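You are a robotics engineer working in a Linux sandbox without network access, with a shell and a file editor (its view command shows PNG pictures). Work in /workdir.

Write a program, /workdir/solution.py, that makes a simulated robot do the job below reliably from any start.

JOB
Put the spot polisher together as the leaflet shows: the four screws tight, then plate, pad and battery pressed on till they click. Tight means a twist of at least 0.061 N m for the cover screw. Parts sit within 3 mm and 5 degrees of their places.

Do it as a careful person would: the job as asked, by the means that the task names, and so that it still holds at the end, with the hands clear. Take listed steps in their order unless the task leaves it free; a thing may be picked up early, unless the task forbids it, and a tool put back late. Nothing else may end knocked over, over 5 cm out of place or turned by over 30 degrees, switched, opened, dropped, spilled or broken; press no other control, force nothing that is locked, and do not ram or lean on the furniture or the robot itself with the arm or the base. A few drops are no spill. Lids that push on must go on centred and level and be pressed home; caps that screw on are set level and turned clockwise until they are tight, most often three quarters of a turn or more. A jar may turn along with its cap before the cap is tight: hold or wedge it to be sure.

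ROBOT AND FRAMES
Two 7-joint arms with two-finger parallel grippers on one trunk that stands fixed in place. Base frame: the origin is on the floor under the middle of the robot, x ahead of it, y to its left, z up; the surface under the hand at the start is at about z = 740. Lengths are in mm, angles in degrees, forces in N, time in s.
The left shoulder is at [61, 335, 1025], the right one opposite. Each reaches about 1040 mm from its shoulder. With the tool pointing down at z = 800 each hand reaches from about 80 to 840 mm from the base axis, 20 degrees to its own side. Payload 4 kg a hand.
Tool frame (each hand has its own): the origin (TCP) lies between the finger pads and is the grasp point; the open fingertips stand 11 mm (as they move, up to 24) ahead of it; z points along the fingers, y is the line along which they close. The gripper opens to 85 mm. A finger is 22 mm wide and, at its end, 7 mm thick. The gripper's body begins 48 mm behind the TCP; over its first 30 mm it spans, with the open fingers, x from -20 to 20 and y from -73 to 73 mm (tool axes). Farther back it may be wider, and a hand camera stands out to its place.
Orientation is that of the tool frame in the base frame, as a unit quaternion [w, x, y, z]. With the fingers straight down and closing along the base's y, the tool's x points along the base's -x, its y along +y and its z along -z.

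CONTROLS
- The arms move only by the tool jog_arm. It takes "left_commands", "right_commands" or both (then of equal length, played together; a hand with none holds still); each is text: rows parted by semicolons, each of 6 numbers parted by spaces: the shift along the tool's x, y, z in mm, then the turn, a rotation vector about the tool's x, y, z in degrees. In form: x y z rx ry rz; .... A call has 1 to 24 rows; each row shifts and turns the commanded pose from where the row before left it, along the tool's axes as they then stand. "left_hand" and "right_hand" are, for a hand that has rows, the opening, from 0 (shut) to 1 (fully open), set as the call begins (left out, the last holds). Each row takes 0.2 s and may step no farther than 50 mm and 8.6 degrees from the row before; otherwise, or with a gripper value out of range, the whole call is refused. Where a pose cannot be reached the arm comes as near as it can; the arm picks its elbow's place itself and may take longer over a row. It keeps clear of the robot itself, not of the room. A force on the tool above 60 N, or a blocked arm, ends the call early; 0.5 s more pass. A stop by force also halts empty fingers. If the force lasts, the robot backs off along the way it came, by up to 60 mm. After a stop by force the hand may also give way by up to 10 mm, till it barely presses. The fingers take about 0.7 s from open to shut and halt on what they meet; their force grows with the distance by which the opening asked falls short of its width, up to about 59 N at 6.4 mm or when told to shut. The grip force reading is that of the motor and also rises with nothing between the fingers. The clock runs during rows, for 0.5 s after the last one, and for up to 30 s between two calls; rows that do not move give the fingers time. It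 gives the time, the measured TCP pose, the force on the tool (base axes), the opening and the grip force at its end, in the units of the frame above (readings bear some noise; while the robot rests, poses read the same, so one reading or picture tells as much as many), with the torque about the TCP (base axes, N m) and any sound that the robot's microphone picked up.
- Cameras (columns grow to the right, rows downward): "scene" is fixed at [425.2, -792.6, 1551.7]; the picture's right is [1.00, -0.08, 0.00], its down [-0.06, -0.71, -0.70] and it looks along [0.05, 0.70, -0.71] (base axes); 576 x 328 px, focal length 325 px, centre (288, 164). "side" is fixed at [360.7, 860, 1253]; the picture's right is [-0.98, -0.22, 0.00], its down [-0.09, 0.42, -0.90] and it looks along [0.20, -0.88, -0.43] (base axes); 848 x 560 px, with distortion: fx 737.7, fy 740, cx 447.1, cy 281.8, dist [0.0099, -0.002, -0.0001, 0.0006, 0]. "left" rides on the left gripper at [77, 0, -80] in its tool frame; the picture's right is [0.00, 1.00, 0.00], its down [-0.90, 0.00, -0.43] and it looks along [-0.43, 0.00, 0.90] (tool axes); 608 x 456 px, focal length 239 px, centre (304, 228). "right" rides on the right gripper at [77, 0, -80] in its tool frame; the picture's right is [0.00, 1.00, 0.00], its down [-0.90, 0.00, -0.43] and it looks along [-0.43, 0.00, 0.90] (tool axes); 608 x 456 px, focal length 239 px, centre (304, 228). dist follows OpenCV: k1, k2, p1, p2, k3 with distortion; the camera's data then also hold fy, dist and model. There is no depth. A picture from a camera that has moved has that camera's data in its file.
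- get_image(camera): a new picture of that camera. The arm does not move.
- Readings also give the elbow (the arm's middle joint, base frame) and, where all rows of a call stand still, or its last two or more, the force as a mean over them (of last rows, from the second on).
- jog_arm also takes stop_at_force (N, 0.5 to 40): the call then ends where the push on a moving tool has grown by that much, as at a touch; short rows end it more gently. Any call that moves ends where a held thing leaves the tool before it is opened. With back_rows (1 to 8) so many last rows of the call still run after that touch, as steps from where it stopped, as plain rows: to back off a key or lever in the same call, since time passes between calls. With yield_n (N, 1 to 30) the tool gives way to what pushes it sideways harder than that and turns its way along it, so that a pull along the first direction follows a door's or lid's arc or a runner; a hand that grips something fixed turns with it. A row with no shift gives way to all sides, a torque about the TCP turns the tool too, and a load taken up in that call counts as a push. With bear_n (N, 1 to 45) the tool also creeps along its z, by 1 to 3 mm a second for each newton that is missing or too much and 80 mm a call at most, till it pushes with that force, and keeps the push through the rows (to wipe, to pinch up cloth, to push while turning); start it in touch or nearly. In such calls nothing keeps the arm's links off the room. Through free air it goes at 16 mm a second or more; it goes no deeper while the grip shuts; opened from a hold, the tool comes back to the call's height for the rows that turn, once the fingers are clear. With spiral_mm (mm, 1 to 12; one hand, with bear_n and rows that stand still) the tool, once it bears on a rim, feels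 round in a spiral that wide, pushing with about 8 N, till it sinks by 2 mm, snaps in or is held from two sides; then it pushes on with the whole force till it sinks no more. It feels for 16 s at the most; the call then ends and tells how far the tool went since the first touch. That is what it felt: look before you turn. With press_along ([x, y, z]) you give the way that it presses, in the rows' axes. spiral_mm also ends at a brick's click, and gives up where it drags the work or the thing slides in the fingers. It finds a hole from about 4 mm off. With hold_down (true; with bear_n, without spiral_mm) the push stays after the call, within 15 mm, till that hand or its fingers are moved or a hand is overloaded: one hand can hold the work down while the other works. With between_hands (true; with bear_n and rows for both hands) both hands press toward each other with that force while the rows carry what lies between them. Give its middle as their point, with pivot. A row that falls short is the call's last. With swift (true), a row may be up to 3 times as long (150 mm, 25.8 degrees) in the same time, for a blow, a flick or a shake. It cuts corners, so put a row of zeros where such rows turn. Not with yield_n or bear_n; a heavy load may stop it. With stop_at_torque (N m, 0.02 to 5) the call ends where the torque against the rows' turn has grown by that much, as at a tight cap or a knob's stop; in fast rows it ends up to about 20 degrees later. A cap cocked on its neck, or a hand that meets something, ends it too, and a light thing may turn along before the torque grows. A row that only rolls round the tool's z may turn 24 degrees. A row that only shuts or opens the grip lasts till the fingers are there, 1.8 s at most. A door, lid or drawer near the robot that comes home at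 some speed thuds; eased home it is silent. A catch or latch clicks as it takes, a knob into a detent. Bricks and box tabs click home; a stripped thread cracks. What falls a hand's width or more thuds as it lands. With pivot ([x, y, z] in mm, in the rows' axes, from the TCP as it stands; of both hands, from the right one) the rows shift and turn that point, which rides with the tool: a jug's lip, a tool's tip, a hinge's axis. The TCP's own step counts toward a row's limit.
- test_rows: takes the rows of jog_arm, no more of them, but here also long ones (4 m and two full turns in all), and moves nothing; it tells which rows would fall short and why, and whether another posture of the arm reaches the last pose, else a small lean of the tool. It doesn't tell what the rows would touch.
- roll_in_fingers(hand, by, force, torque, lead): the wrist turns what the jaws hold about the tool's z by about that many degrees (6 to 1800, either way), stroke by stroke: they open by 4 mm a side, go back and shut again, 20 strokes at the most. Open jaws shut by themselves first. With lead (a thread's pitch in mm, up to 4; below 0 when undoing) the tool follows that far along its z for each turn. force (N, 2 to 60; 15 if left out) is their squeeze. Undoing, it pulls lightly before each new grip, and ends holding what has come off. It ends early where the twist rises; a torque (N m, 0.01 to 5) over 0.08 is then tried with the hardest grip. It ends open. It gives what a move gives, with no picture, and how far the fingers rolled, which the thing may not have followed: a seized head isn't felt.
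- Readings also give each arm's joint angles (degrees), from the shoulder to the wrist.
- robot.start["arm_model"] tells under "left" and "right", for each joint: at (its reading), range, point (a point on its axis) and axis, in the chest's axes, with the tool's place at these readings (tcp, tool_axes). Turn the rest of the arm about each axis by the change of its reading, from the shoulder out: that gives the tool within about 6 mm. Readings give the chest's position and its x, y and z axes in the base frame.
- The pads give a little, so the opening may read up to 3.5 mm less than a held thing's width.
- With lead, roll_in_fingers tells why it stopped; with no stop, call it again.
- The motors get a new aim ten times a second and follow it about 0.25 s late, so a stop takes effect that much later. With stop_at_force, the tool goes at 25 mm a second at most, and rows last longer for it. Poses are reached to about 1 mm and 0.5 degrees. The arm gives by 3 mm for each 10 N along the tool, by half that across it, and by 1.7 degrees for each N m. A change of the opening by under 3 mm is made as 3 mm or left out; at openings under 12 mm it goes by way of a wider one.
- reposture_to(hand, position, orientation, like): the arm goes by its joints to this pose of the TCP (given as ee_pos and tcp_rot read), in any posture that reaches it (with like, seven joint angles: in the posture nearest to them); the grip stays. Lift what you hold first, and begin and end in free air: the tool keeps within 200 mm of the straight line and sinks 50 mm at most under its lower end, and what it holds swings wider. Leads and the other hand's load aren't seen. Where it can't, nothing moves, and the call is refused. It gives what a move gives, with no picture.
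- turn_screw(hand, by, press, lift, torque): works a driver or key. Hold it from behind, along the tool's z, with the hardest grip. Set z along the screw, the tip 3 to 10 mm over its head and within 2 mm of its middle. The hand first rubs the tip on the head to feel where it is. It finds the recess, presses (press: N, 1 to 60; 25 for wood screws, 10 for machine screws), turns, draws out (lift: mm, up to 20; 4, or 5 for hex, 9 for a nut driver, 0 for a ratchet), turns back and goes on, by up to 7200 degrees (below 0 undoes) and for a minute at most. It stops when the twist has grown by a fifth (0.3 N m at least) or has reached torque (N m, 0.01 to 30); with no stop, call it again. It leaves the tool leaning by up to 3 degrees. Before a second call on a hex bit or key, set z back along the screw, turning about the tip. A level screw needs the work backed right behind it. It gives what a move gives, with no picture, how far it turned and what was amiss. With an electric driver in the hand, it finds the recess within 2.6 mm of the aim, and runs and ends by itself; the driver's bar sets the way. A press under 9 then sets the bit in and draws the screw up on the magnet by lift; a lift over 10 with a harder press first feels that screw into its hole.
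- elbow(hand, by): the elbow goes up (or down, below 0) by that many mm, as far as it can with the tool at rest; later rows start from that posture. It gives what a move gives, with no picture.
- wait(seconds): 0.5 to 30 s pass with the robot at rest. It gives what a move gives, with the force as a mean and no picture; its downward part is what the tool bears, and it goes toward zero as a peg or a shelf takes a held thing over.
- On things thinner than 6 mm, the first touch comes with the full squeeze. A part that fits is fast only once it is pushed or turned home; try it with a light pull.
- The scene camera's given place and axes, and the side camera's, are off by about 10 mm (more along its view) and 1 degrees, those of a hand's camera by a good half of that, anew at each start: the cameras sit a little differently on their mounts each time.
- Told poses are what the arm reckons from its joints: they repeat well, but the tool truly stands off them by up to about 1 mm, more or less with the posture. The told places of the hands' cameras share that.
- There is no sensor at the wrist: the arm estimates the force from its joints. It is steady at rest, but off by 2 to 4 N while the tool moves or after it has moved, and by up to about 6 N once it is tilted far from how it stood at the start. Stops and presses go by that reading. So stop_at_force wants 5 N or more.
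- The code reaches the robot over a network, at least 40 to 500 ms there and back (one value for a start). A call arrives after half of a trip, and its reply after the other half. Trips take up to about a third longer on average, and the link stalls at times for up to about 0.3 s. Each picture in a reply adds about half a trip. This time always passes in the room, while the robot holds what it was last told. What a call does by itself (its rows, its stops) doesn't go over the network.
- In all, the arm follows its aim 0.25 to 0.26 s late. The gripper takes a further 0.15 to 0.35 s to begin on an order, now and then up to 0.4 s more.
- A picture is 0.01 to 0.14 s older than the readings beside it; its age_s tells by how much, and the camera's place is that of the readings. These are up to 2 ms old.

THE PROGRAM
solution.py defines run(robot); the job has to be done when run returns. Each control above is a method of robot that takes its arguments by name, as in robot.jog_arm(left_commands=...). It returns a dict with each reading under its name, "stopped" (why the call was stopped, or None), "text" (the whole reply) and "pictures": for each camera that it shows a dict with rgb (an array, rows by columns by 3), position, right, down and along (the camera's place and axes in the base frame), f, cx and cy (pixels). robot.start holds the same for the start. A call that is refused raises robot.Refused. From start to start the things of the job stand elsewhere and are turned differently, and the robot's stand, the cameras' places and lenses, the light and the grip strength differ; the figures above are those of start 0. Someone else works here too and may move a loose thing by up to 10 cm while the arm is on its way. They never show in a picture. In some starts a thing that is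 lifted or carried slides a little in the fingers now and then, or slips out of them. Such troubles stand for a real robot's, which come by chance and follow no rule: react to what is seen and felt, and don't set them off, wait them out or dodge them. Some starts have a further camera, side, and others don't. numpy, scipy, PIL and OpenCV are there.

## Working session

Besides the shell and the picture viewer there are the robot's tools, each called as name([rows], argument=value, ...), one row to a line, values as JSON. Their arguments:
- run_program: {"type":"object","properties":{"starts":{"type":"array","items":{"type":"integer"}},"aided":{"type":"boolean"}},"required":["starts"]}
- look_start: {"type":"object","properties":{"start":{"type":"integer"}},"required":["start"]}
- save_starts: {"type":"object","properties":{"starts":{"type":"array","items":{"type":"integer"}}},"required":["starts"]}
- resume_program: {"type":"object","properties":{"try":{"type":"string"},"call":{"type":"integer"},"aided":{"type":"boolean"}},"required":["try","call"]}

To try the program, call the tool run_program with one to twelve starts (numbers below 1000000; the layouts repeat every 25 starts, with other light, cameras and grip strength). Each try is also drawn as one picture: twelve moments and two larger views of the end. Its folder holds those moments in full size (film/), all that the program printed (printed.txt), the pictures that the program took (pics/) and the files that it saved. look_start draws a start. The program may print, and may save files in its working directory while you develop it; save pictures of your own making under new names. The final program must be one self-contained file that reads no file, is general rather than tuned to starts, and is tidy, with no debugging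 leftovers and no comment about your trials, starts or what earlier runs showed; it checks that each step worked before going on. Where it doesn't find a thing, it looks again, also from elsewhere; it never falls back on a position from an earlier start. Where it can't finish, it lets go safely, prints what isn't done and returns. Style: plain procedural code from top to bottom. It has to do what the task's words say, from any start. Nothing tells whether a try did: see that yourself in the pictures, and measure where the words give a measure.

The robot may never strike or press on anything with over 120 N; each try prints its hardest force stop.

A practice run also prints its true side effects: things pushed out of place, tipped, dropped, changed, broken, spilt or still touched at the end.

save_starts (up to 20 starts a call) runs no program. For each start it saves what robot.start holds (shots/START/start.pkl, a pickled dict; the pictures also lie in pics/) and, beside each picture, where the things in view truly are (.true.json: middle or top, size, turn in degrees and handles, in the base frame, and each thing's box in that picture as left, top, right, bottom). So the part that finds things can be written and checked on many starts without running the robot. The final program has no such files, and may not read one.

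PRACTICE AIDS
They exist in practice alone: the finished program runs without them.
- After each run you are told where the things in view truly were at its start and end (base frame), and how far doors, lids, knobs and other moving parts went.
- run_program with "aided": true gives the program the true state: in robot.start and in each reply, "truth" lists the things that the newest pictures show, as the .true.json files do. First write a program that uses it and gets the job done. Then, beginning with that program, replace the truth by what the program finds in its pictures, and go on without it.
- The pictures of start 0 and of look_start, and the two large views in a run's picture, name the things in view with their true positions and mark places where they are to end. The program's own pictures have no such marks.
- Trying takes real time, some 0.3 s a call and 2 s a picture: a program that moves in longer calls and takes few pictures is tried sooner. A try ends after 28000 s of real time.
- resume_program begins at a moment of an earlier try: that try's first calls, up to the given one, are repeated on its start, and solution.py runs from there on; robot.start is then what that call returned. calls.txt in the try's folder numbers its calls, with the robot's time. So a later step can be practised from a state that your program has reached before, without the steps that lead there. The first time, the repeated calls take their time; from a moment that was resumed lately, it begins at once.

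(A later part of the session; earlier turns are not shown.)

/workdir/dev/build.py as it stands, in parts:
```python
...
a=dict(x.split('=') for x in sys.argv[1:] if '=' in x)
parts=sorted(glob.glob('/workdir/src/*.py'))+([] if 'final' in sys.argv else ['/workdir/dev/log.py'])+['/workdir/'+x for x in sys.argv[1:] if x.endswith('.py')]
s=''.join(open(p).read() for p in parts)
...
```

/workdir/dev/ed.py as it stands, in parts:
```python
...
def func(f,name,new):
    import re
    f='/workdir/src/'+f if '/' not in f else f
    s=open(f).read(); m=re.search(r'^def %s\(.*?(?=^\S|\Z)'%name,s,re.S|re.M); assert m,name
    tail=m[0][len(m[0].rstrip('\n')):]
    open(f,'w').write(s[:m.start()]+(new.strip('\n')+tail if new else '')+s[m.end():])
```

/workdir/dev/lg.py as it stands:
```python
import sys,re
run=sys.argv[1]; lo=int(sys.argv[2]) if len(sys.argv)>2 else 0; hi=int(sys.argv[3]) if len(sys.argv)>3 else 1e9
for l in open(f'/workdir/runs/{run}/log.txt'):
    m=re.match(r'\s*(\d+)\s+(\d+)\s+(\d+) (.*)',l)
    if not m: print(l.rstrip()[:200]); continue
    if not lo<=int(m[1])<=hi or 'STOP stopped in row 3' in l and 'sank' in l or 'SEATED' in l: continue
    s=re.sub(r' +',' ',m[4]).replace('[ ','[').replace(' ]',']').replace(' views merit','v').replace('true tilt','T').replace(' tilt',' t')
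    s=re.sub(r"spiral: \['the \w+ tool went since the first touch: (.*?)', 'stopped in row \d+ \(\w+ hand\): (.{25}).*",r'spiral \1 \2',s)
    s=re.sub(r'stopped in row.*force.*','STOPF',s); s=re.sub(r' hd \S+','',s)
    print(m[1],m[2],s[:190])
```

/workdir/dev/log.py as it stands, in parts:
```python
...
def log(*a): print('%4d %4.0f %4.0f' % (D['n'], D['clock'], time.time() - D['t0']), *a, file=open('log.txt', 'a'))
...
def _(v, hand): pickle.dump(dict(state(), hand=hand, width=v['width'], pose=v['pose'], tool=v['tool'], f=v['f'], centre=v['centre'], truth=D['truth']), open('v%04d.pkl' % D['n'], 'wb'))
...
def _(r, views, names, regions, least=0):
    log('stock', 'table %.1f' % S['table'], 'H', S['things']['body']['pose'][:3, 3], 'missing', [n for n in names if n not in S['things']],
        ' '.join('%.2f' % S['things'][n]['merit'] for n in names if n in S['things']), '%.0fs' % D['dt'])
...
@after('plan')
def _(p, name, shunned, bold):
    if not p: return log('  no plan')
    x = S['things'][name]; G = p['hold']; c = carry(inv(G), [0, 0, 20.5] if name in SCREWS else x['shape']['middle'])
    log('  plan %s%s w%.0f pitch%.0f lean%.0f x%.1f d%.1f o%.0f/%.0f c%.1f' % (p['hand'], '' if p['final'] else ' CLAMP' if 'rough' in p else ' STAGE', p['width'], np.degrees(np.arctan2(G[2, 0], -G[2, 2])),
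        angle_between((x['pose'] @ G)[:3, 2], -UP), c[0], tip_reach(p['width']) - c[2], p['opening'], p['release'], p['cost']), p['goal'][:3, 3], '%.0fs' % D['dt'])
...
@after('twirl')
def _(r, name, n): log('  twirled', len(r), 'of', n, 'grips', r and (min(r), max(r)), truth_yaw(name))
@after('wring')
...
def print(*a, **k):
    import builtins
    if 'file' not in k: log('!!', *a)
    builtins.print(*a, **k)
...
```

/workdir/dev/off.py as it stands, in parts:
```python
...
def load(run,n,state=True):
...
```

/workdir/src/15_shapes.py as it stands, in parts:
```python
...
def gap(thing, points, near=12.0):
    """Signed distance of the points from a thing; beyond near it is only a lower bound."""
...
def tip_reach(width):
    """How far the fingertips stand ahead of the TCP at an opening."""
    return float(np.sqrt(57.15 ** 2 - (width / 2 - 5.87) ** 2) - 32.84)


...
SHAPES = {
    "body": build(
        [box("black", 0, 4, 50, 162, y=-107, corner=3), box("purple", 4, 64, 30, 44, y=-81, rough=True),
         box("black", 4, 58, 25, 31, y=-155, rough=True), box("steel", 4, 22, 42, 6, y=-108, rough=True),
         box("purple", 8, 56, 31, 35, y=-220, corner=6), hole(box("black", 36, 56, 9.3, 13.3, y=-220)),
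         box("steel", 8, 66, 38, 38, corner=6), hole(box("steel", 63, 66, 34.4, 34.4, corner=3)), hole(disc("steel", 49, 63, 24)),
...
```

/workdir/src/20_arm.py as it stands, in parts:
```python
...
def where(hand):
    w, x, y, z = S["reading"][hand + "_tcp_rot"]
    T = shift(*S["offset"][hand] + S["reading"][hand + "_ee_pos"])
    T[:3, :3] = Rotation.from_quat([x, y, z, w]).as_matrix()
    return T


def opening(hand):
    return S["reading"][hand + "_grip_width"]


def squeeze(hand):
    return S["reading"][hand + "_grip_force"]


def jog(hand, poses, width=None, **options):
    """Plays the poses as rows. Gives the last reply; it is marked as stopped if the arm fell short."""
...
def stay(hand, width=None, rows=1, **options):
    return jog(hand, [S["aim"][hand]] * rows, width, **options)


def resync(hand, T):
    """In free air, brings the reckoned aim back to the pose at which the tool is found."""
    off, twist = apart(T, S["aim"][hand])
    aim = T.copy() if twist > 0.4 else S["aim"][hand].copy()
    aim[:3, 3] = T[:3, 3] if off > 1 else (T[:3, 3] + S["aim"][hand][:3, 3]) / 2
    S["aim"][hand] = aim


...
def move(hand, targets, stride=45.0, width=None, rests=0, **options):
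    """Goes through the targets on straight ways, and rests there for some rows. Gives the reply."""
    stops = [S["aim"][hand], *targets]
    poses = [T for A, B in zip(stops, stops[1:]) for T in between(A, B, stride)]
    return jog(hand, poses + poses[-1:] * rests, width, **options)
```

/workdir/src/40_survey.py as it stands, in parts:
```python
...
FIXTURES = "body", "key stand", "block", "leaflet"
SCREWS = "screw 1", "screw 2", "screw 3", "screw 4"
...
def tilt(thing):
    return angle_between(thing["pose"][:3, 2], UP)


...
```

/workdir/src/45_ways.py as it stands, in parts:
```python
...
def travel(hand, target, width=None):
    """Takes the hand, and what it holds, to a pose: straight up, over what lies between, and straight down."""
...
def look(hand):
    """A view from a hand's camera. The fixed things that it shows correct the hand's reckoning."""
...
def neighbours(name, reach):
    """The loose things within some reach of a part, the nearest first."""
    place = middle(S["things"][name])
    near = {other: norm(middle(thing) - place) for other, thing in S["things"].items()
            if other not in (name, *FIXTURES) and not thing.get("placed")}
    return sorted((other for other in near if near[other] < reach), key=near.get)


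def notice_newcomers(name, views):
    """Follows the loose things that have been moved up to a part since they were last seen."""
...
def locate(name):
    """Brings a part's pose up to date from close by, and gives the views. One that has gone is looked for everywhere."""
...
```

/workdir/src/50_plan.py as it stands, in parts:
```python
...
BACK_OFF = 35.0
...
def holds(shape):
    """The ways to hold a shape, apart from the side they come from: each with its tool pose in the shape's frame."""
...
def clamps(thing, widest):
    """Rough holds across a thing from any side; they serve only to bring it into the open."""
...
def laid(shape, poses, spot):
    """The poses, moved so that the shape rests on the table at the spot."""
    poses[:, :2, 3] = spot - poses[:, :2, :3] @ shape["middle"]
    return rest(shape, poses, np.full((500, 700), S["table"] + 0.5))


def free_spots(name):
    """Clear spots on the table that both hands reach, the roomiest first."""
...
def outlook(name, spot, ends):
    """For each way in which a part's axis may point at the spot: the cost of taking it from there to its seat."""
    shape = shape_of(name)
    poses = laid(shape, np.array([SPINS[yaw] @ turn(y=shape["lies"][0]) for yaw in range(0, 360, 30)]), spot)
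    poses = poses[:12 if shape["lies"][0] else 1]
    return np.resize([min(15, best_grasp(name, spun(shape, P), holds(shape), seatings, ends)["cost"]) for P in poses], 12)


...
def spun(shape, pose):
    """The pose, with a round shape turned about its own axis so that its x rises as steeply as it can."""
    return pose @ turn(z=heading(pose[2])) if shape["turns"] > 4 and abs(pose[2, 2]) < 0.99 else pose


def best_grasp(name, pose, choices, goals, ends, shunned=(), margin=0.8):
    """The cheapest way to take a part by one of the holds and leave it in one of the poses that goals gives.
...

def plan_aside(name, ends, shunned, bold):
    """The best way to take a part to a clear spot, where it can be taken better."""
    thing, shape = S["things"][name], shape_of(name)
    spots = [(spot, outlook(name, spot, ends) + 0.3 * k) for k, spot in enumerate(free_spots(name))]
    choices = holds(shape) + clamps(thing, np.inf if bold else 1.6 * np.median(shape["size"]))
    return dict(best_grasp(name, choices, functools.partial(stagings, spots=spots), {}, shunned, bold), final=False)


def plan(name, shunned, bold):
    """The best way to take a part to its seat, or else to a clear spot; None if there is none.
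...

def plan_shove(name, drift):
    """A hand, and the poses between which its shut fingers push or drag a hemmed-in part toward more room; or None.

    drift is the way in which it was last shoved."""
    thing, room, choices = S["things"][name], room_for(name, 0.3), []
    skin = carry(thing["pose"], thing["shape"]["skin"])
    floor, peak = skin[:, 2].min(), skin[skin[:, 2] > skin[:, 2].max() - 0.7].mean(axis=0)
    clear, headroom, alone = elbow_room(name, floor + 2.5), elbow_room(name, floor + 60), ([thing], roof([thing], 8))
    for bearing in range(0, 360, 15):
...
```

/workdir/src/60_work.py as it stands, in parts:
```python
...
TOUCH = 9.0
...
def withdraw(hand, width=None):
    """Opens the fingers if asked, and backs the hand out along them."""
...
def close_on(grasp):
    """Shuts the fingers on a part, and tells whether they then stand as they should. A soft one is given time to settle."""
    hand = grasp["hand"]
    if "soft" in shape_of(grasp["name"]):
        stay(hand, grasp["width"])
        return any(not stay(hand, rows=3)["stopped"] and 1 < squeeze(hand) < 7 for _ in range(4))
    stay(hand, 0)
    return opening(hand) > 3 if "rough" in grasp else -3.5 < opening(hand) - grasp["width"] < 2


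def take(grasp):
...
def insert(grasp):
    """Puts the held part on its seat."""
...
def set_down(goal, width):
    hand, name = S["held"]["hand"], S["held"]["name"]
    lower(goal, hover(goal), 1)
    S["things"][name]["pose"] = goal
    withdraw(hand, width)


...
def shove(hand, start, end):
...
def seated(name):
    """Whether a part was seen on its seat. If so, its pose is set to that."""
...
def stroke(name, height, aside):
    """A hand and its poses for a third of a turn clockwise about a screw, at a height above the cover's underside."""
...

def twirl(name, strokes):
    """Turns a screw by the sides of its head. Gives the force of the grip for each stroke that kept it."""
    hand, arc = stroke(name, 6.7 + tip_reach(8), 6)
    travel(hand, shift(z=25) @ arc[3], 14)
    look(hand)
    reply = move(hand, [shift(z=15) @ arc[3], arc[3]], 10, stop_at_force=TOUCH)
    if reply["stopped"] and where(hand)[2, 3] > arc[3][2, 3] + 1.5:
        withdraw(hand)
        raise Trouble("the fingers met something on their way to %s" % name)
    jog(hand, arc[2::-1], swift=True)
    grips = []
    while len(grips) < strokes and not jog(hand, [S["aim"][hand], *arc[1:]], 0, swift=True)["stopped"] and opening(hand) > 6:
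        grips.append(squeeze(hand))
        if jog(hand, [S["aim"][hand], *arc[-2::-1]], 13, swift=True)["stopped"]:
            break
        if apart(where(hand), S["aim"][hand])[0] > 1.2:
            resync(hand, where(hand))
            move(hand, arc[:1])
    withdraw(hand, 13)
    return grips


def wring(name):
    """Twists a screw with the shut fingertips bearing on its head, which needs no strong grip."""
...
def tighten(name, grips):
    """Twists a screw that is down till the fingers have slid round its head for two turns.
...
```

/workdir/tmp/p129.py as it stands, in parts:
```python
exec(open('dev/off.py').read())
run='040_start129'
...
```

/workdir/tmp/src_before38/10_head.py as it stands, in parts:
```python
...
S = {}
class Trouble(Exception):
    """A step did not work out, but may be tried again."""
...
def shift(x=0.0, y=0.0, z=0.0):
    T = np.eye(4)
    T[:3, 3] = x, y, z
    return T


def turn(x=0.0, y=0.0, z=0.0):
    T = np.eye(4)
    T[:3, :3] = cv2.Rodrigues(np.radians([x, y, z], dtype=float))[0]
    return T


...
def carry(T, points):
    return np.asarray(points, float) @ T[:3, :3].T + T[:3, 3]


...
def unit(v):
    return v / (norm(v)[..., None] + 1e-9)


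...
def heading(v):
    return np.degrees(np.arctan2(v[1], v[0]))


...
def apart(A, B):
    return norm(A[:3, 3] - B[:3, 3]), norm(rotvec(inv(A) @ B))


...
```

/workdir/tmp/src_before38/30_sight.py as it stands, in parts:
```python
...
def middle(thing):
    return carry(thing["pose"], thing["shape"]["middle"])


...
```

```bash
cd /workdir && python3 - <<'E'
import sys,re; sys.path.insert(0,'dev'); from ed import *
s=open('src/50_plan.py').read()
a=s.index('def plan_aside'); b=s.index('def plan_shove')
s=s[:a]+'''def plan(name, shunned, bold=False, due=True):
    """The best way to take a part to its seat, if it is due there, or else to a clear spot; None if there is none.

    A bold plan lets the fingers graze what is beside the part, and may take a long part by its ends."""
    thing, ends, margin = S["things"][name], {}, -1.0 if bold else 0.8
    shape = thing["shape"]
    thing["pose"] = spun(shape, thing["pose"])
    grasp = dict(best_grasp(name, thing["pose"], holds(shape) if due else [], seatings, ends, shunned, margin), final=True)
    if name in SCREWS and tilt(thing) > 6 and middle(thing)[2] > S["table"] + 30:
        grasp["cost"] += 20  # a screw that was taken from a perch sits askew in the fingers
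    if grasp["cost"] > 10:
        spots = [(spot, outlook(name, spot, ends) + 0.3 * k) for k, spot in enumerate(free_spots(name))]
        choices = holds(shape) + clamps(thing, np.inf if bold else 1.6 * np.median(shape["size"]))
        staged = best_grasp(name, thing["pose"], choices, functools.partial(stagings, spots=spots), {}, shunned, margin)
        if staged["cost"] - 2 < grasp["cost"]:
            grasp = dict(staged, final=False)
    return grasp if np.isfinite(grasp["cost"]) else None


'''+s[b:]
open('src/50_plan.py','w').write(s)
sub('dev/log.py','def _(p, name, shunned, bold):','def _(p, name, shunned, *a, **k):')
sub('dev/log.py',"log('  plan %s%s w","log('  plan', name, '%s%s w")
func('src/60_work.py','mount','''def set_aside(name, shunned):
    """Moves a loose thing from beside a hemmed-in part to a clear spot. Gives whether there was one to move."""
    for other in neighbours(name, 90):
        if other not in (note[0] for note in shunned):
            shunned.append((other, None))
            locate(other)
            grasp = plan(other, [], due=False)
            if grasp:
                take(grasp)
                set_down(grasp["goal"], grasp["release"])
                return True
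    return False


def mount(name, shunned):
    """Looks at a part and, unless it is seated, does the next thing that brings it there."""
    views = locate(name)
    if seated(name):
        return True
    notice_newcomers(name, views)
    grasp = plan(name, shunned)
    if not grasp and set_aside(name, shunned):
        return False
    drift = next((step for hand, step in shunned[::-1] if hand is None), np.zeros(3))
    push = plan_shove(name, drift) if not grasp and len(shunned) % 4 < 3 else None
    if push:
        shunned.append((None, unit((push[2] - push[1])[:3, 3])))
        shove(*push)
        return False
    grasp = grasp or plan(name, shunned, bold=True)
    if not grasp:
        shunned.append((None, drift))
        raise Trouble("there is no way to get at the %s" % name)
    shunned.append((grasp["hand"], S["things"][name]["pose"] @ grasp["hold"]))
    S["clicked"] = False
    take(grasp)
    if grasp["final"]:
        insert(grasp)
        withdraw(grasp["hand"], grasp["release"])
    else:
        shunned.clear()
        set_down(grasp["goal"], grasp["release"])
    return False
''')
func('src/60_work.py','twirl','''def twirl(name, strokes):
    """Turns a screw by the sides of its head, the fingertips skimming the cover. Gives the grip of each stroke that held."""
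    hand, arc = stroke(name, 5.5 + tip_reach(8), 6)
    travel(hand, shift(z=25) @ arc[3], 14)
    look(hand)
    move(hand, [shift(z=15) @ arc[3], shift(z=-3) @ arc[3]], 10, rests=1, stop_at_force=TOUCH)
    felt = where(hand)[2, 3] - arc[3][2, 3]
    if felt > 2.5:
        withdraw(hand)
        raise Trouble("the fingers met something on their way to %s" % name)
    arc = [shift(z=felt + 0.2) @ T for T in arc]
    jog(hand, arc[3::-1], swift=True)
    grips = []
    while len(grips) < strokes and not jog(hand, [S["aim"][hand], *arc[1:]], 0, swift=True)["stopped"] and opening(hand) > 6:
        grips.append(squeeze(hand))
        if jog(hand, [S["aim"][hand], *arc[-2::-1]], 13, swift=True)["stopped"]:
            break
        if apart(where(hand), S["aim"][hand])[0] > 1.2:
            resync(hand, where(hand))
            move(hand, arc[:1])
    withdraw(hand, 13)
    return grips
''')
func('src/60_work.py','tighten','''def tighten(name, rounds):
    """Twists a screw that is down till the fingers have slid round its head for two turns.

    They slide at about 0.003 N m for each newton of their grip, or of their push on the head."""
    rounds.append(twirl(name, 6 - sum(map(len, rounds))))
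    grips = sum(rounds, [])
    if len(grips) < 6 and len(rounds) < 4:
        return False
    if len(grips) < 6 or min(grips[3:]) < 44:
        wring(name)
    return True
''')
E
sed -n '/^def thread_left/,/^def run_down/p' src/60_work.py | head -5; grep -n "lens\b" dev/log.py | head -3; python3 dev/lg.py 040_start125 60 100 | cut -c1-200;  python3 dev/lg.py 040_start125 300 350 | cut -c1-200; python3 dev/lg.py 040_start125 900 1000 | grep -v "press aim" | cut -c1-200
```

```text
def thread_left(name):
    """How far a screw's head still stands above the cover."""
    thing, others = S["things"][name], all_but(name)
    views = look_around(carry(thing["pose"], [(0, 0, 24)]), name)
    for view in views:
46:    return dict({k: S[k] for k in ('table', 'clicked', 'held', 'busy', 'offset', 'lens', 'aim', 'reading')},
65 154  seen spindle 3v 0.70 [770.9 -422.6 779.8] t 0.0 yaw 136.3 | err [-0.1 -0.6 -0.2] T 0 yaw 119.0 2s
65 154  plan right w10 pitch10 lean10 x-1.0 d8.6 o30/22 c1.4 [580. 39.9 785.4] 1s
71 167  took merit 0.63 w 9.6 g 49.9 short [-0. 0. 0.] offset [-0.4 -0.7 -0.]
74 174  hold slid [0. -0.1 0.] [0. 0.2 0.6] w 9.6 g 49.7 offset [0.4 -0.4 -0.3] [580.6 40.6 843.] t 0.2 yaw -150.6 | err [0.6 0.6 4.] T 1 yaw -168.0
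75 176  lower from 18 high 3.7 [0.2 0.] F [-2.6, 0.8, -0.5] STOPF
76 194  spiral: ['the right tool went since the first touch: [1.0, 1.6, 0.1]']
79 197  hold slid [-0.3 0. -0.] [0. -0. 0.] w 9.6 g 49.7 offset [0.3 -0.3 -0.2] [579.8 39.6 843.1] t 0.0 yaw -150.0 | err [-0.2 0.6 4.1] T 1 yaw -167.0
80 199  lower from 18 high 3.8 [0.4 0.3] F [-2.7, -1.1, 0.2] STOPF
81 216  spiral: ['the right tool went since the first touch: [-2.3, -1.2, -0.2]']
82 217 !! the spindle does not go onto its seat; trying again
84 222  lower from 12 high 3.0 [0.6 -0.3] F [-3.9, 0.2, 4.8] 
93 236  seen spindle 3v 0.70 [439.9 79.9 779.9] t 0.0 yaw -171.3 | err [-0.1 -0.1 -0.1] T 0 yaw 178.0 1s
93 236  plan left w10 pitch0 lean0 x0.0 d8.5 o30/22 c1.2 [580. 39.9 785.4] 0s
100 255  took merit 0.78 w 10.0 g 49.8 short [0. -0. 0.] offset [-0.6 -0. 0.5]
300 710  seen screw 3 3v 0.53 [612.5 65.8 812.5] t 3.8 yaw 80.4 | err [3.5 -0.2 -0.5] T 21 yaw 78.0 3s
300 710  plan left w8 pitch0 lean4 x0.0 d6.5 o28/20 c3.0 [607. 66.9 800.4] 0s
304 720  touch planned -0.0 found [0.4 -0.7 0.4] F [1.2, -0.4, -0.7] offset [-0.4 -0.4 0.3]
306 722  took merit 0.15 w 8.0 g 49.9 short [0. 0. -0.] offset [-0.4 -0.4 0.3]
308 726  hold slid [-0.1 0.2 -0.] [-0.1 0.2 -0.1] w 8.0 g 49.5 offset [-0.3 -0.4 -0.4] [606.9 66.6 828.9] t 0.2 yaw 120.1 | err [2.9 1.6 -1.1] T 17 yaw 117.0
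310 729  peck high 7.7 [607.1 67.2 838.7] [0.3 -0.] F [1.1, -0.3, -0.1] w 8.0 STOPF
314 734  peck high 6.1 [608.6 68.1 838.7] [0.5 0.5] F [-0.1, 0.0, 0.3] w 8.0 STOPF
318 740  peck high 6.5 [605.5 66.3 838.7] [0.5 -0.1] F [-1.0, -1.0, -0.9] w 8.0 STOPF
322 745  peck high 6.4 [606.3 68.6 838.7] [0.4 -0.] F [0.0, -0.1, -0.2] w 8.0 STOPF
326 750  peck high 6.1 [607.9 65.8 838.7] [0.6 -0.4] F [0.5, 0.1, 0.5] w 8.0 STOPF
330 756  peck high 5.9 [609.9 68.8 838.7] [0.5 -0.4] F [0.6, 0.9, 0.3] w 8.0 STOPF
334 761  peck high 5.5 [604.3 65.6 838.7] [0.4 0.4] F [-0.7, 2.4, 7.3] w 8.0 
336 762  pecked False
336 762 !! the screw 3 does not go onto its seat; trying again
338 768  lower from 12 high 4.9 [-0.4 -0.4] F [0.2, 0.4, -1.1] STOPF
349 782  seen screw 3 3v 0.69 [434.5 43. 744.] t 84.0 yaw 151.5 | err [-1.5 -0. 1.] T 83 yaw 151.0 1s
349 782  plan left w8 pitch-30 lean54 x-8.5 d3.0 o28/20 c6.8 [553. 12.9 800.4] 1s
908 1987  seen pad 3v 0.75 [767.2 -43.4 751.3] t 0.0 yaw -93.8 | err [-0.8 0.6 0.3] T 0 yaw 78.0 2s
908 1987  plan right w45 pitch10 lean10 x-0.0 d6.3 o76/68 c2.2 [580. 39.9 879.4] 0s
915 2001  took merit 0.90 w 45.6 g 1.5 short [-0. -0. 0.] offset [0.2 0.3 -0.]
916 2004  STOP stopped in row 11 (right hand): the held thing left the tool; the commanded pose is now the measured one
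916 2004 !! the pad slipped out; trying again
922 2014  seen pad 3v 0.84 [709.7 -20.7 751.3] t 0.0 yaw 83.8 | err [-0.3 0.3 0.3] T 0 yaw 85.0 2s
932 2035  seen pad 3v 0.73 [709.8 -20.8 751.4] t 0.0 yaw 84.1 | err [-0.2 0.2 0.4] T 0 yaw 85.0 2s
932 2035  plan right w45 pitch10 lean10 x-0.0 d6.3 o76/68 c1.7 [580. 39.9 879.4] 0s
939 2054  took merit 0.87 w 45.2 g 1.6 short [-0. 0. 0.] offset [0.2 -0.8 -0.1]
941 2058  hold slid [0. 0. -0.] [0. 0. 0.] w 45.6 g 1.5 offset [0.1 0. -0.2] [579.7 40.3 906.1] t 0.0 yaw 60.0 | err [-0.3 0.3 1.1] T 0 yaw 60.0
942 2060  lower from 16 high -2.2 [-0.1 0.7] F [-2.2, 0.6, 2.0] 
951 2077  seen pad 3v 0.79 [580.6 40.7 890.6] t 0.4 yaw 59.8 | err [0.6 0.7 0.6] T 0 yaw 60.0 2s
951 2077 == press pad
958 2090  heard snap
965 2101  seen pad 3v 0.80 [580.5 40.3 889.] t 0.4 yaw 60.0 | err [0.5 0.3 0.] T 0 yaw 60.0 2s
965 2101 == mount battery
974 2118  seen battery 3v 0.72 [494.6 -310.2 769.6] t 0.0 yaw 14.5 | err [-0.4 -0.2 0.6] T 0 yaw 105.0 2s
974 2118  plan right w66 pitch0 lean0 x0.0 d-0.5 o85/78 c1.3 [580.1 -180.1 791.4] 0s
980 2130  took merit 0.77 w 68.0 g 49.1 short [0. 0. 0.] offset [0.1 -0.2 0.3]
982 2133  hold slid [-0.1 -0. -0.2] [-0. 0.6 0.1] w 68.0 g 49.2 offset [-0.3 0. 0.2] [579.4 -179.8 835.1] t 0.5 yaw 0.3 | err [0.4 0.2 0.1] T 0 yaw 90.0
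983 2135  lower from 14 high -0.2 [-0. 0.3] F [-0.8, 0.1, 2.0] 
992 2146  heard snap
```

```bash
cd /workdir && python3 - <<'E'
import sys,re; sys.path.insert(0,'dev'); from ed import *
sub('src/60_work.py','''        stay(hand, grasp["width"])
        return any(''','''        stay(hand, grasp["width"])
        stay(hand, rows=3)
        if squeeze(hand) < 2:
            stay(hand, grasp["width"] - 3.5)
        return any(''')
sub('dev/log.py',"def _(r, name, n): log('  twirled', len(r), 'of', n,","def _(r, name, n): log('  twirled', len(r), 'of', n, 'z %.1f' % (S['aim'][min(S['busy'])][2, 3] - BACK_OFF - S['things']['cover']['pose'][2, 3] - tip_reach(8)),")
E
cat > tmp/mc.py <<'E'
exec(open('dev/off.py').read())
seed=int(sys.argv[1]); rng=np.random.default_rng(seed)
v=load('040_start129',243); base={k:t for k,t in S['things'].items() if k in FIXTURES or k in('red bearing','spindle','cover')}
for k in range(60):
    S['things']=dict(base); dy=rng.choice([-100,0,100,150]); dx=rng.choice([0,50])
    S['things']={n:dict(t,pose=shift(dx,dy,0)@t['pose']) if n!='leaflet' else t for n,t in base.items()}
    sh=SHAPES['screw']
    while True:
        spot=np.array([rng.uniform(500,780)+dx,rng.uniform(-460,110)+dy]); P=laid(sh,np.array([turn(z=rng.uniform(0,360))@turn(y=84)]),spot)[0]; P[2,3]+=-.4
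        pts=carry(P,sh['skin']); pts[:,2]=S['table']+3
        g=min(gap(S['things'][n],pts).min() for n in FIXTURES[:3])
        if 0.1<g<3: break
    S['things']['screw 1']=dict(shape=sh,pose=P); t=time.time()
    r=plan('screw 1',[]); out='plan %.0f'%r['cost'] if r else None
    if not out:
        p=plan_shove('screw 1',np.zeros(3)); out=p and 'shove %.0f z%.0f'%(heading((p[2]-p[1])[:3,3]),p[1][2,3])
    if not out:
        r=plan('screw 1',[],bold=True); out='bold' if r else 'DEAD'
    print(np.round(spot-S['things']['body']['pose'][:2,3]),dx,dy,'hd %.0f gap %.1f'%(heading(P[:3,2]),g),out,'%.0fs'%(time.time()-t),flush=True)
E
cp -r src tmp/src_mc; sed -i "s#exec(open('dev/off.py').read())#exec(open('dev/off.py').read().replace('/workdir/src/','/workdir/tmp/src_mc/'))#" tmp/mc.py
(OMP_NUM_THREADS=1 OPENBLAS_NUM_THREADS=1 nohup nice -n 19 python3 tmp/mc.py 1 > tmp/mc1.txt 2>&1 &) ; sleep 45; cat tmp/mc1.txt; python3 dev/build.py limit=900
```

```text
[ -30. -274.] 50 0 hd 2 gap 0.6 shove 180 z767 20s
[-25.  68.] 0 100 hd 88 gap 1.1 plan 7 1s
[  80. -410.] 0 -100 hd -17 gap 2.2 plan 16 18s
[   9. -488.] 0 150 hd -63 gap 1.6 plan 7 1s
```

run_program(starts=[127,129,138,139], aided=true)

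```text
start 127: the program ran to its end; ended at 2295 s after 1042 calls; force stops 0; side effects: none; picture: runs/041_start127/film.png
truly, at the start (base frame, mm): small red bearing middle [441.0, 107.0, 746.0], turned -171.0 degrees; spindle gear middle [786.0, -93.0, 780.0], turned -86.0 degrees; gear cover middle [673.0, 425.0, 751.0], turned -77.0 degrees; large blue bearing middle [431.0, 183.0, 747.0], turned -161.0 degrees; spindle spacer middle [509.0, 231.0, 744.0], turned 8.0 degrees; brass counterweight middle [466.0, 297.0, 746.0], turned 6.0 degrees; head shroud middle [480.0, -59.0, 761.0], turned 118.0 degrees; cover screw middle [363.0, -68.0, 743.0], turned -130.0 degrees; cover screw middle [754.0, 34.0, 743.0], turned -32.0 degrees; cover screw middle [687.0, -305.0, 743.0], turned -130.0 degrees; cover screw middle [368.0, -274.0, 743.0], turned 140.0 degrees; backing plate middle [705.0, 137.0, 755.0], turned -5.0 degrees; spot pad middle [767.0, 245.0, 751.0], turned 51.0 degrees; slim battery pack middle [891.0, -179.0, 769.0], turned 90.0 degrees; tee hex key middle [605.0, -295.0, 797.0], turned -90.0 degrees
truly, at the end (base frame, mm): small red bearing middle [581.0, 140.0, 788.0], turned -57.0 degrees; spindle gear middle [580.0, 140.0, 825.0], turned -51.0 degrees; gear cover middle [580.0, 140.0, 814.0], turned -180.0 degrees; large blue bearing middle [580.0, 140.0, 825.0], turned -109.0 degrees; spindle spacer middle [580.0, 140.0, 836.0], turned 14.0 degrees; brass counterweight middle [580.0, 135.0, 847.0], turned -91.0 degrees; head shroud middle [580.0, 140.0, 830.0], turned 89.0 degrees; cover screw middle [553.0, 167.0, 802.0], turned 164.0 degrees; cover screw middle [607.0, 167.0, 802.0], turned -9.0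 degrees; cover screw middle [607.0, 113.0, 802.0], turned -14.0 degrees; cover screw middle [553.0, 113.0, 802.0], turned -139.0 degrees; backing plate middle [580.0, 140.0, 869.0], turned -91.0 degrees; spot pad middle [580.0, 140.0, 889.0], turned 7.0 degrees; slim battery pack middle [580.0, -80.0, 809.0], turned -90.0 degrees; tee hex key middle [605.0, -295.0, 797.0], turned -90.0 degrees
the screw 3 slipped out; trying again
The spot polisher is assembled.

start 129: the program ran to its end; ended at 2328 s after 904 calls; force stops 0; side effects: none; picture: runs/041_start129/film.png
truly, at the start (base frame, mm): small red bearing middle [458.0, -87.0, 746.0], turned -18.0 degrees; spindle gear middle [739.0, -192.0, 776.0], turned -7.0 degrees; gear cover middle [378.0, 184.0, 751.0], turned 4.0 degrees; large blue bearing middle [470.0, 94.0, 747.0], turned -138.0 degrees; spindle spacer middle [670.0, 277.0, 744.0], turned -140.0 degrees; brass counterweight middle [748.0, -134.0, 746.0], turned -136.0 degrees; head shroud middle [749.0, 165.0, 761.0], turned 152.0 degrees; cover screw middle [639.0, -307.0, 743.0], turned 0.0 degrees; cover screw middle [453.0, -31.0, 743.0], turned 163.0 degrees; cover screw middle [811.0, -149.0, 743.0], turned -65.0 degrees; cover screw middle [778.0, -349.0, 743.0], turned 28.0 degrees; backing plate middle [623.0, -246.0, 755.0], turned 132.0 degrees; spot pad middle [675.0, 23.0, 751.0], turned 30.0 degrees; slim battery pack middle [368.0, -296.0, 769.0], turned -29.0 degrees; tee hex key middle [605.0, -395.0, 797.0], turned -90.0 degrees
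truly, at the end (base frame, mm): small red bearing middle [580.0, 39.0, 788.0], turned -4.0 degrees; spindle gear middle [580.0, 40.0, 825.0], turned -68.0 degrees; gear cover middle [580.0, 40.0, 814.0], turned 0.0 degrees; large blue bearing middle [580.0, 40.0, 825.0], turned -126.0 degrees; spindle spacer middle [580.0, 40.0, 836.0], turned 8.0 degrees; brass counterweight middle [580.0, 35.0, 847.0], turned -90.0 degrees; head shroud middle [580.0, 40.0, 830.0], turned 85.0 degrees; cover screw middle [553.0, 67.0, 802.0], turned -43.0 degrees; cover screw middle [553.0, 13.0, 802.0], turned -108.0 degrees; cover screw middle [607.0, 67.0, 802.0], turned 19.0 degrees; cover screw middle [607.0, 13.0, 802.0], turned 165.0 degrees; backing plate middle [580.0, 40.0, 869.0], turned 136.0 degrees; spot pad middle [580.0, 40.0, 889.0], turned -23.0 degrees; slim battery pack middle [580.0, -180.0, 809.0], turned -90.0 degrees; tee hex key middle [605.0, -395.0, 797.0], turned -90.0 degrees
The spot polisher is assembled.

start 138: the program ran to its end; ended at 2021 s after 873 calls; force stops 0; side effects: none; picture: runs/041_start138/film.png
truly, at the start (base frame, mm): small red bearing middle [709.0, 388.0, 746.0], turned -102.0 degrees; spindle gear middle [661.0, -297.0, 780.0], turned 60.0 degrees; gear cover middle [713.0, 463.0, 751.0], turned -76.0 degrees; large blue bearing middle [731.0, 281.0, 747.0], turned 94.0 degrees; spindle spacer middle [680.0, 302.0, 744.0], turned -35.0 degrees; brass counterweight middle [554.0, 308.0, 746.0], turned 174.0 degrees; head shroud middle [463.0, 277.0, 761.0], turned -131.0 degrees; cover screw middle [667.0, -142.0, 743.0], turned -36.0 degrees; cover screw middle [520.0, -144.0, 743.0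], turned 108.0 degrees; cover screw middle [367.0, 11.0, 743.0], turned -87.0 degrees; cover screw middle [415.0, -70.0, 743.0], turned -170.0 degrees; backing plate middle [712.0, 84.0, 755.0], turned 153.0 degrees; spot pad middle [708.0, -13.0, 751.0], turned 99.0 degrees; slim battery pack middle [458.0, 47.0, 769.0], turned -170.0 degrees; tee hex key middle [605.0, -245.0, 797.0], turned -90.0 degrees
truly, at the end (base frame, mm): small red bearing middle [580.0, 190.0, 788.0], turned -86.0 degrees; spindle gear middle [580.0, 190.0, 825.0], turned 114.0 degrees; gear cover middle [580.0, 190.0, 814.0], turned 90.0 degrees; large blue bearing middle [580.0, 190.0, 825.0], turned 31.0 degrees; spindle spacer middle [581.0, 190.0, 836.0], turned -114.0 degrees; brass counterweight middle [581.0, 186.0, 847.0], turned -91.0 degrees; head shroud middle [580.0, 190.0, 830.0], turned -134.0 degrees; cover screw middle [607.0, 163.0, 802.0], turned -48.0 degrees; cover screw middle [553.0, 163.0, 802.0], turned -102.0 degrees; cover screw middle [553.0, 217.0, 802.0], turned 128.0 degrees; cover screw middle [607.0, 217.0, 802.0], turned 2.0 degrees; backing plate middle [580.0, 190.0, 869.0], turned 37.0 degrees; spot pad middle [580.0, 190.0, 889.0], turned 73.0 degrees; slim battery pack middle [580.0, -30.0, 809.0], turned -90.0 degrees; tee hex key middle [605.0, -247.0, 797.0], turned -90.0 degrees
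The spot polisher is assembled.

start 139: the program ran to its end; ended at 1908 s after 825 calls; force stops 0; side effects: none; picture: runs/041_start139/film.png
truly, at the start (base frame, mm): small red bearing middle [565.0, 254.0, 746.0], turned -135.0 degrees; spindle gear middle [655.0, -459.0, 780.0], turned 1.0 degrees; gear cover middle [635.0, 241.0, 751.0], turned 4.0 degrees; large blue bearing middle [589.0, 174.0, 747.0], turned -123.0 degrees; spindle spacer middle [510.0, 186.0, 744.0], turned -154.0 degrees; brass counterweight middle [431.0, 178.0, 746.0], turned 10.0 degrees; head shroud middle [769.0, 251.0, 761.0], turned 72.0 degrees; cover screw middle [463.0, -251.0, 743.0], turned 165.0 degrees; cover screw middle [424.0, -425.0, 743.0], turned -96.0 degrees; cover screw middle [657.0, -262.0, 743.0], turned 78.0 degrees; cover screw middle [427.0, -268.0, 743.0], turned -123.0 degrees; backing plate middle [433.0, -170.0, 755.0], turned -111.0 degrees; spot pad middle [677.0, -52.0, 751.0], turned 178.0 degrees; slim battery pack middle [736.0, -444.0, 770.0], turned -93.0 degrees; tee hex key middle [605.0, -395.0, 797.0], turned -90.0 degrees
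truly, at the end (base frame, mm): small red bearing middle [580.0, 40.0, 788.0], turned 114.0 degrees; spindle gear middle [580.0, 40.0, 825.0], turned 113.0 degrees; gear cover middle [580.0, 40.0, 814.0], turned 1.0 degrees; large blue bearing middle [580.0, 40.0, 825.0], turned 174.0 degrees; spindle spacer middle [580.0, 40.0, 836.0], turned 17.0 degrees; brass counterweight middle [580.0, 35.0, 847.0], turned -90.0 degrees; head shroud middle [580.0, 40.0, 830.0], turned -116.0 degrees; cover screw middle [553.0, 67.0, 802.0], turned 129.0 degrees; cover screw middle [553.0, 13.0, 802.0], turned -110.0 degrees; cover screw middle [607.0, 67.0, 802.0], turned -93.0 degrees; cover screw middle [607.0, 13.0, 802.0], turned -138.0 degrees; backing plate middle [580.0, 40.0, 869.0], turned 27.0 degrees; spot pad middle [580.0, 40.0, 889.0], turned -30.0 degrees; slim battery pack middle [580.0, -180.0, 809.0], turned -90.0 degrees; tee hex key middle [605.0, -395.0, 797.0], turned -90.0 degrees
The spot polisher is assembled.
```

```bash
cd /workdir; for s in 127 129 138 139; do echo == $s; grep "!!\|STOP \|REPOS\|REACH\|Traceback\|heard\|shoved\|STAGE\|CLAMP" runs/041_start$s/log.txt | cut -c1-150; grep twirled runs/041_start$s/log.txt | awk '{printf "%s/%s z%s  ", $5,$7,$9}'; echo; done; cat tmp/mc1.txt
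```

```text
== 127
   6   17   27       REPOSTURE left None
 158  371  747   shoved right [ 693.5 -310.2  768.9] [ 681.8 -353.7  768.9] [ 682.  -353.5  799. ]
 171  415  834   shoved right [ 664.7 -301.7  766.3] [ 696.5 -333.5  766.3] [ 663.4 -301.6  804.1]
 186  467  946   shoved right [ 658.6 -302.6  765.9] [ 697.6 -325.1  765.9] [ 697.8 -325.2  795.9]
 204  493 1022   plan screw 2 right STAGE w8 pitch80 lean4 x5.0 d3.0 o20/20 c12.7 [445.7  40.2 743.3] 30s
 253  612 1226   plan screw 3 right STAGE w8 pitch-110 lean26 x8.5 d3.0 o28/20 c14.1 [ 450.  -174.3  745. ] 23s
 261  659 1291       STOP stopped in row 24 (right hand): the held thing left the tool; the commanded pose is now the measured one
 261  659 1291 !! the screw 3 slipped out; trying again
 279  684 1363   plan screw 3 left STAGE w8 pitch80 lean4 x5.0 d3.0 o28/20 c12.2 [ 449.8 -174.3  743.3] 29s
 934 2100 5787       heard snap
 975 2167 5991       heard snap
 988 2192 6065   plan battery right STAGE w66 pitch30 lean30 x-7.2 d1.4 o85/78 c4.8 [ 440.  -150.   740.9] 4s
1024 2260 6212       heard snap
1040 2287 6274 !! The spot polisher is assembled.
20/20 z5.8  20/20 z6.0  20/20 z4.6  20/20 z4.9  6/6 z5.5  6/6 z6.0  6/6 z4.9  6/6 z5.0  
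== 129
 116  310  678   plan screw 1 right STAGE w8 pitch-90 lean6 x5.0 d3.0 o28/20 c13.0 [449.8 194.3 743.1] 35s
 178  511 1025   plan plate right STAGE w50 pitch0 lean0 x0.0 d6.5 o70/62 c3.7 [440.  200.  740.8] 15s
 204  606 1174   shoved right [ 641.4 -334.3  766.1] [ 653.1 -290.8  766.1] [ 653.2 -290.8  796.1]
 229  684 1300   shoved right [ 640.6 -311.4  766. ] [ 652.3 -267.9  766. ] [ 652.2 -267.5  796.1]
 247  717 1378   plan screw 2 right STAGE w8 pitch80 lean4 x5.0 d3.0 o28/20 c12.2 [475.7  20.2 743.1] 25s
 813 2139 5758       heard snap
 854 2223 5994       heard snap
 886 2290 6169       heard snap
 902 2320 6216 !! The spot polisher is assembled.
20/20 z5.5  20/20 z5.0  20/20 z5.4  20/20 z5.7  6/6 z6.4  6/6 z5.5  6/6 z4.9  6/6 z5.7  
== 138
   6   17   26       REPOSTURE left None
 122  284  672   plan screw 1 right STAGE w8 pitch-80 lean4 x-5.0 d3.0 o28/20 c12.4 [449.8 154.3 743.6] 42s
 237  607 1222   shoved right [ 662.2 -161.9  766.1] [ 662.2 -116.9  766.1] [ 662.1 -116.8  796.1]
 262  683 1350   shoved left [ 651.  -142.8  766.8] [651.  -97.8 766.8] [650.9 -97.8 796.8]
 276  734 1439   shoved right [ 656.6 -141.9  766.8] [656.6 -96.9 766.8] [ 656.9 -140.9  811.4]
 284  746 1500   plan screw 4 right CLAMP w24 pitch68 lean0 x6.3 d2.6 o44/36 c15.9 [448.1 151.9 743.6] 21s
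 777 1845 4892       heard snap
 819 1929 5066       heard snap
 855 1987 5201       heard snap
 871 2012 5264 !! The spot polisher is assembled.
20/20 z5.7  20/20 z3.7  20/20 z5.1  20/20 z4.9  6/6 z5.6  6/6 z4.4  6/6 z5.5  6/6 z5.8  
== 139
 102  251  538       STOP stopped in row 3 (left hand): it sank and bears again, or is held from two sides; the commanded pose is now the measured one
 212  490  957   plan screw 4 right STAGE w5 pitch-80 lean4 x-25.7 d5.0 o13/17 c17.0 [445.7   9.8 743.1] 33s
 728 1720 4328       heard snap
 773 1811 4508       heard snap
 807 1874 4630       heard snap
 823 1900 4678 !! The spot polisher is assembled.
20/20 z5.8  20/20 z6.1  20/20 z5.8  20/20 z5.7  6/6 z5.8  6/6 z6.1  6/6 z4.5  6/6 z5.5  
[ -30. -274.] 50 0 hd 2 gap 0.6 shove 180 z767 20s
[-25.  68.] 0 100 hd 88 gap 1.1 plan 7 1s
[  80. -410.] 0 -100 hd -17 gap 2.2 plan 16 18s
[   9. -488.] 0 150 hd -63 gap 1.6 plan 7 1s
[ 173. -444.] 0 150 hd 136 gap 1.0 plan 14 22s
[ 170. -261.] 0 100 hd 95 gap 1.9 plan 14 20s
[ 109. -260.] 0 0 hd 9 gap 1.1 shove 15 z766 23s
[  82. -288.] 0 -100 hd 42 gap 0.6 plan 15 19s
[  61. -456.] 50 100 hd -24 gap 1.3 plan 16 19s
[ 178. -264.] 50 -100 hd 12 gap 1.0 plan 12 20s
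[ 8. 61.] 0 150 hd -173 gap 0.5 shove 90 z769 25s
[  63. -173.] 50 100 hd -142 gap 1.7 plan 15 20s
[ -40. -282.] 50 150 hd -64 gap 1.8 plan 14 20s
[  81. -432.] 50 0 hd 9 gap 1.0 plan 16 41s
[  86. -382.] 50 -100 hd -71 gap 0.4 shove -90 z767 58s
[36. 66.] 0 -100 hd -141 gap 1.0 plan 15 31s
[  62. -232.] 50 0 hd -31 gap 0.6 plan 12 20s
[  60. -405.] 0 0 hd -30 gap 1.4 plan 20 37s
[65. 14.] 50 150 hd -157 gap 2.6 plan 15 19s
[  60. -330.] 0 -100 hd -133 gap 1.1 plan 15 19s
[ -61. -474.] 50 -100 hd -27 gap 2.0 plan 15 19s
[59. 34.] 0 150 hd -64 gap 1.5 shove 75 z766 24s
[ -60. -423.] 50 100 hd 52 gap 1.4 plan 16 20s
[  54. -468.] 0 100 hd -74 gap 1.0 shove -90 z767 25s
[62. 58.] 0 150 hd -147 gap 1.3 plan 13 22s
[ -61. -276.] 0 150 hd 42 gap 2.3 plan 13 25s
[ -23. -292.] 0 150 hd 103 gap 0.8 plan 13 23s
[ -61. -328.] 0 150 hd 161 gap 1.4 plan 12 27s
[  15. -282.] 50 -100 hd -109 gap 1.1 plan 12 20s
[ -22. -290.] 50 150 hd -71 gap 2.4 plan 15 19s
[  61. -425.] 50 0 hd -134 gap 2.0 shove -75 z769 21s
[  89. -400.] 50 -100 hd -95 gap 1.2 shove -90 z767 21s
[64. 41.] 50 150 hd -11 gap 2.3 plan 11 22s
[ 62. -38.] 50 -100 hd -31 gap 1.1 plan 12 19s
[ -37. -293.] 0 -100 hd -99 gap 0.2 plan 16 23s
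[ 61. -15.] 0 100 hd 122 gap 1.1 shove 0 z769 35s
[  49. -292.] 0 -100 hd 97 gap 2.2 plan 11 22s
[-58.   1.] 50 0 hd 106 gap 2.4 shove -120 z768 22s
[  58. -351.] 0 0 hd 52 gap 1.3 plan 14 21s
[65. 27.] 50 -100 hd -149 gap 2.7 plan 15 19s
[  88. -427.] 50 0 hd 87 gap 1.1 shove -90 z767 20s
[  37. -281.] 0 0 hd -63 gap 0.5 plan 10 23s
[54. 63.] 50 -100 hd 86 gap 0.8 plan 6 1s
[63. 40.] 0 150 hd 163 gap 0.7 plan 16 22s
[  81. -316.] 0 150 hd 41 gap 1.8 plan 17 21s
[  83. -391.] 50 0 hd -122 gap 2.6 shove -90 z767 24s
[ 180. -266.] 0 -100 hd -5 gap 2.4 plan 12 30s
[   5. -281.] 0 100 hd -80 gap 0.4 plan 13 25s
[  57. -204.] 50 150 hd 96 gap 1.8 shove 75 z767 33s
[ -61. -322.] 50 100 hd 142 gap 2.4 plan 8 1s
[ -59. -255.] 0 100 hd -67 gap 0.9 shove 135 z767 22s
[64. 16.] 0 150 hd -166 gap 2.3 plan 15 21s
[  24. -484.] 0 150 hd -149 gap 1.6 shove -15 z767 30s
[ -56. -412.] 0 0 hd -116 gap 0.5 shove -165 z769 23s
[  81. -405.] 50 -100 hd -152 gap 2.1 plan 17 19s
[  81. -359.] 0 0 hd -45 gap 2.4 shove 90 z767 22s
[-61. -55.] 0 0 hd -140 gap 0.7 plan 7 1s
[  85. -307.] 0 100 hd -110 gap 2.3 shove 90 z766 24s
[13. 70.] 0 100 hd 79 gap 2.8 plan 6 1s
[  60. -427.] 50 100 hd 134 gap 1.5 shove -75 z769 23s
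```

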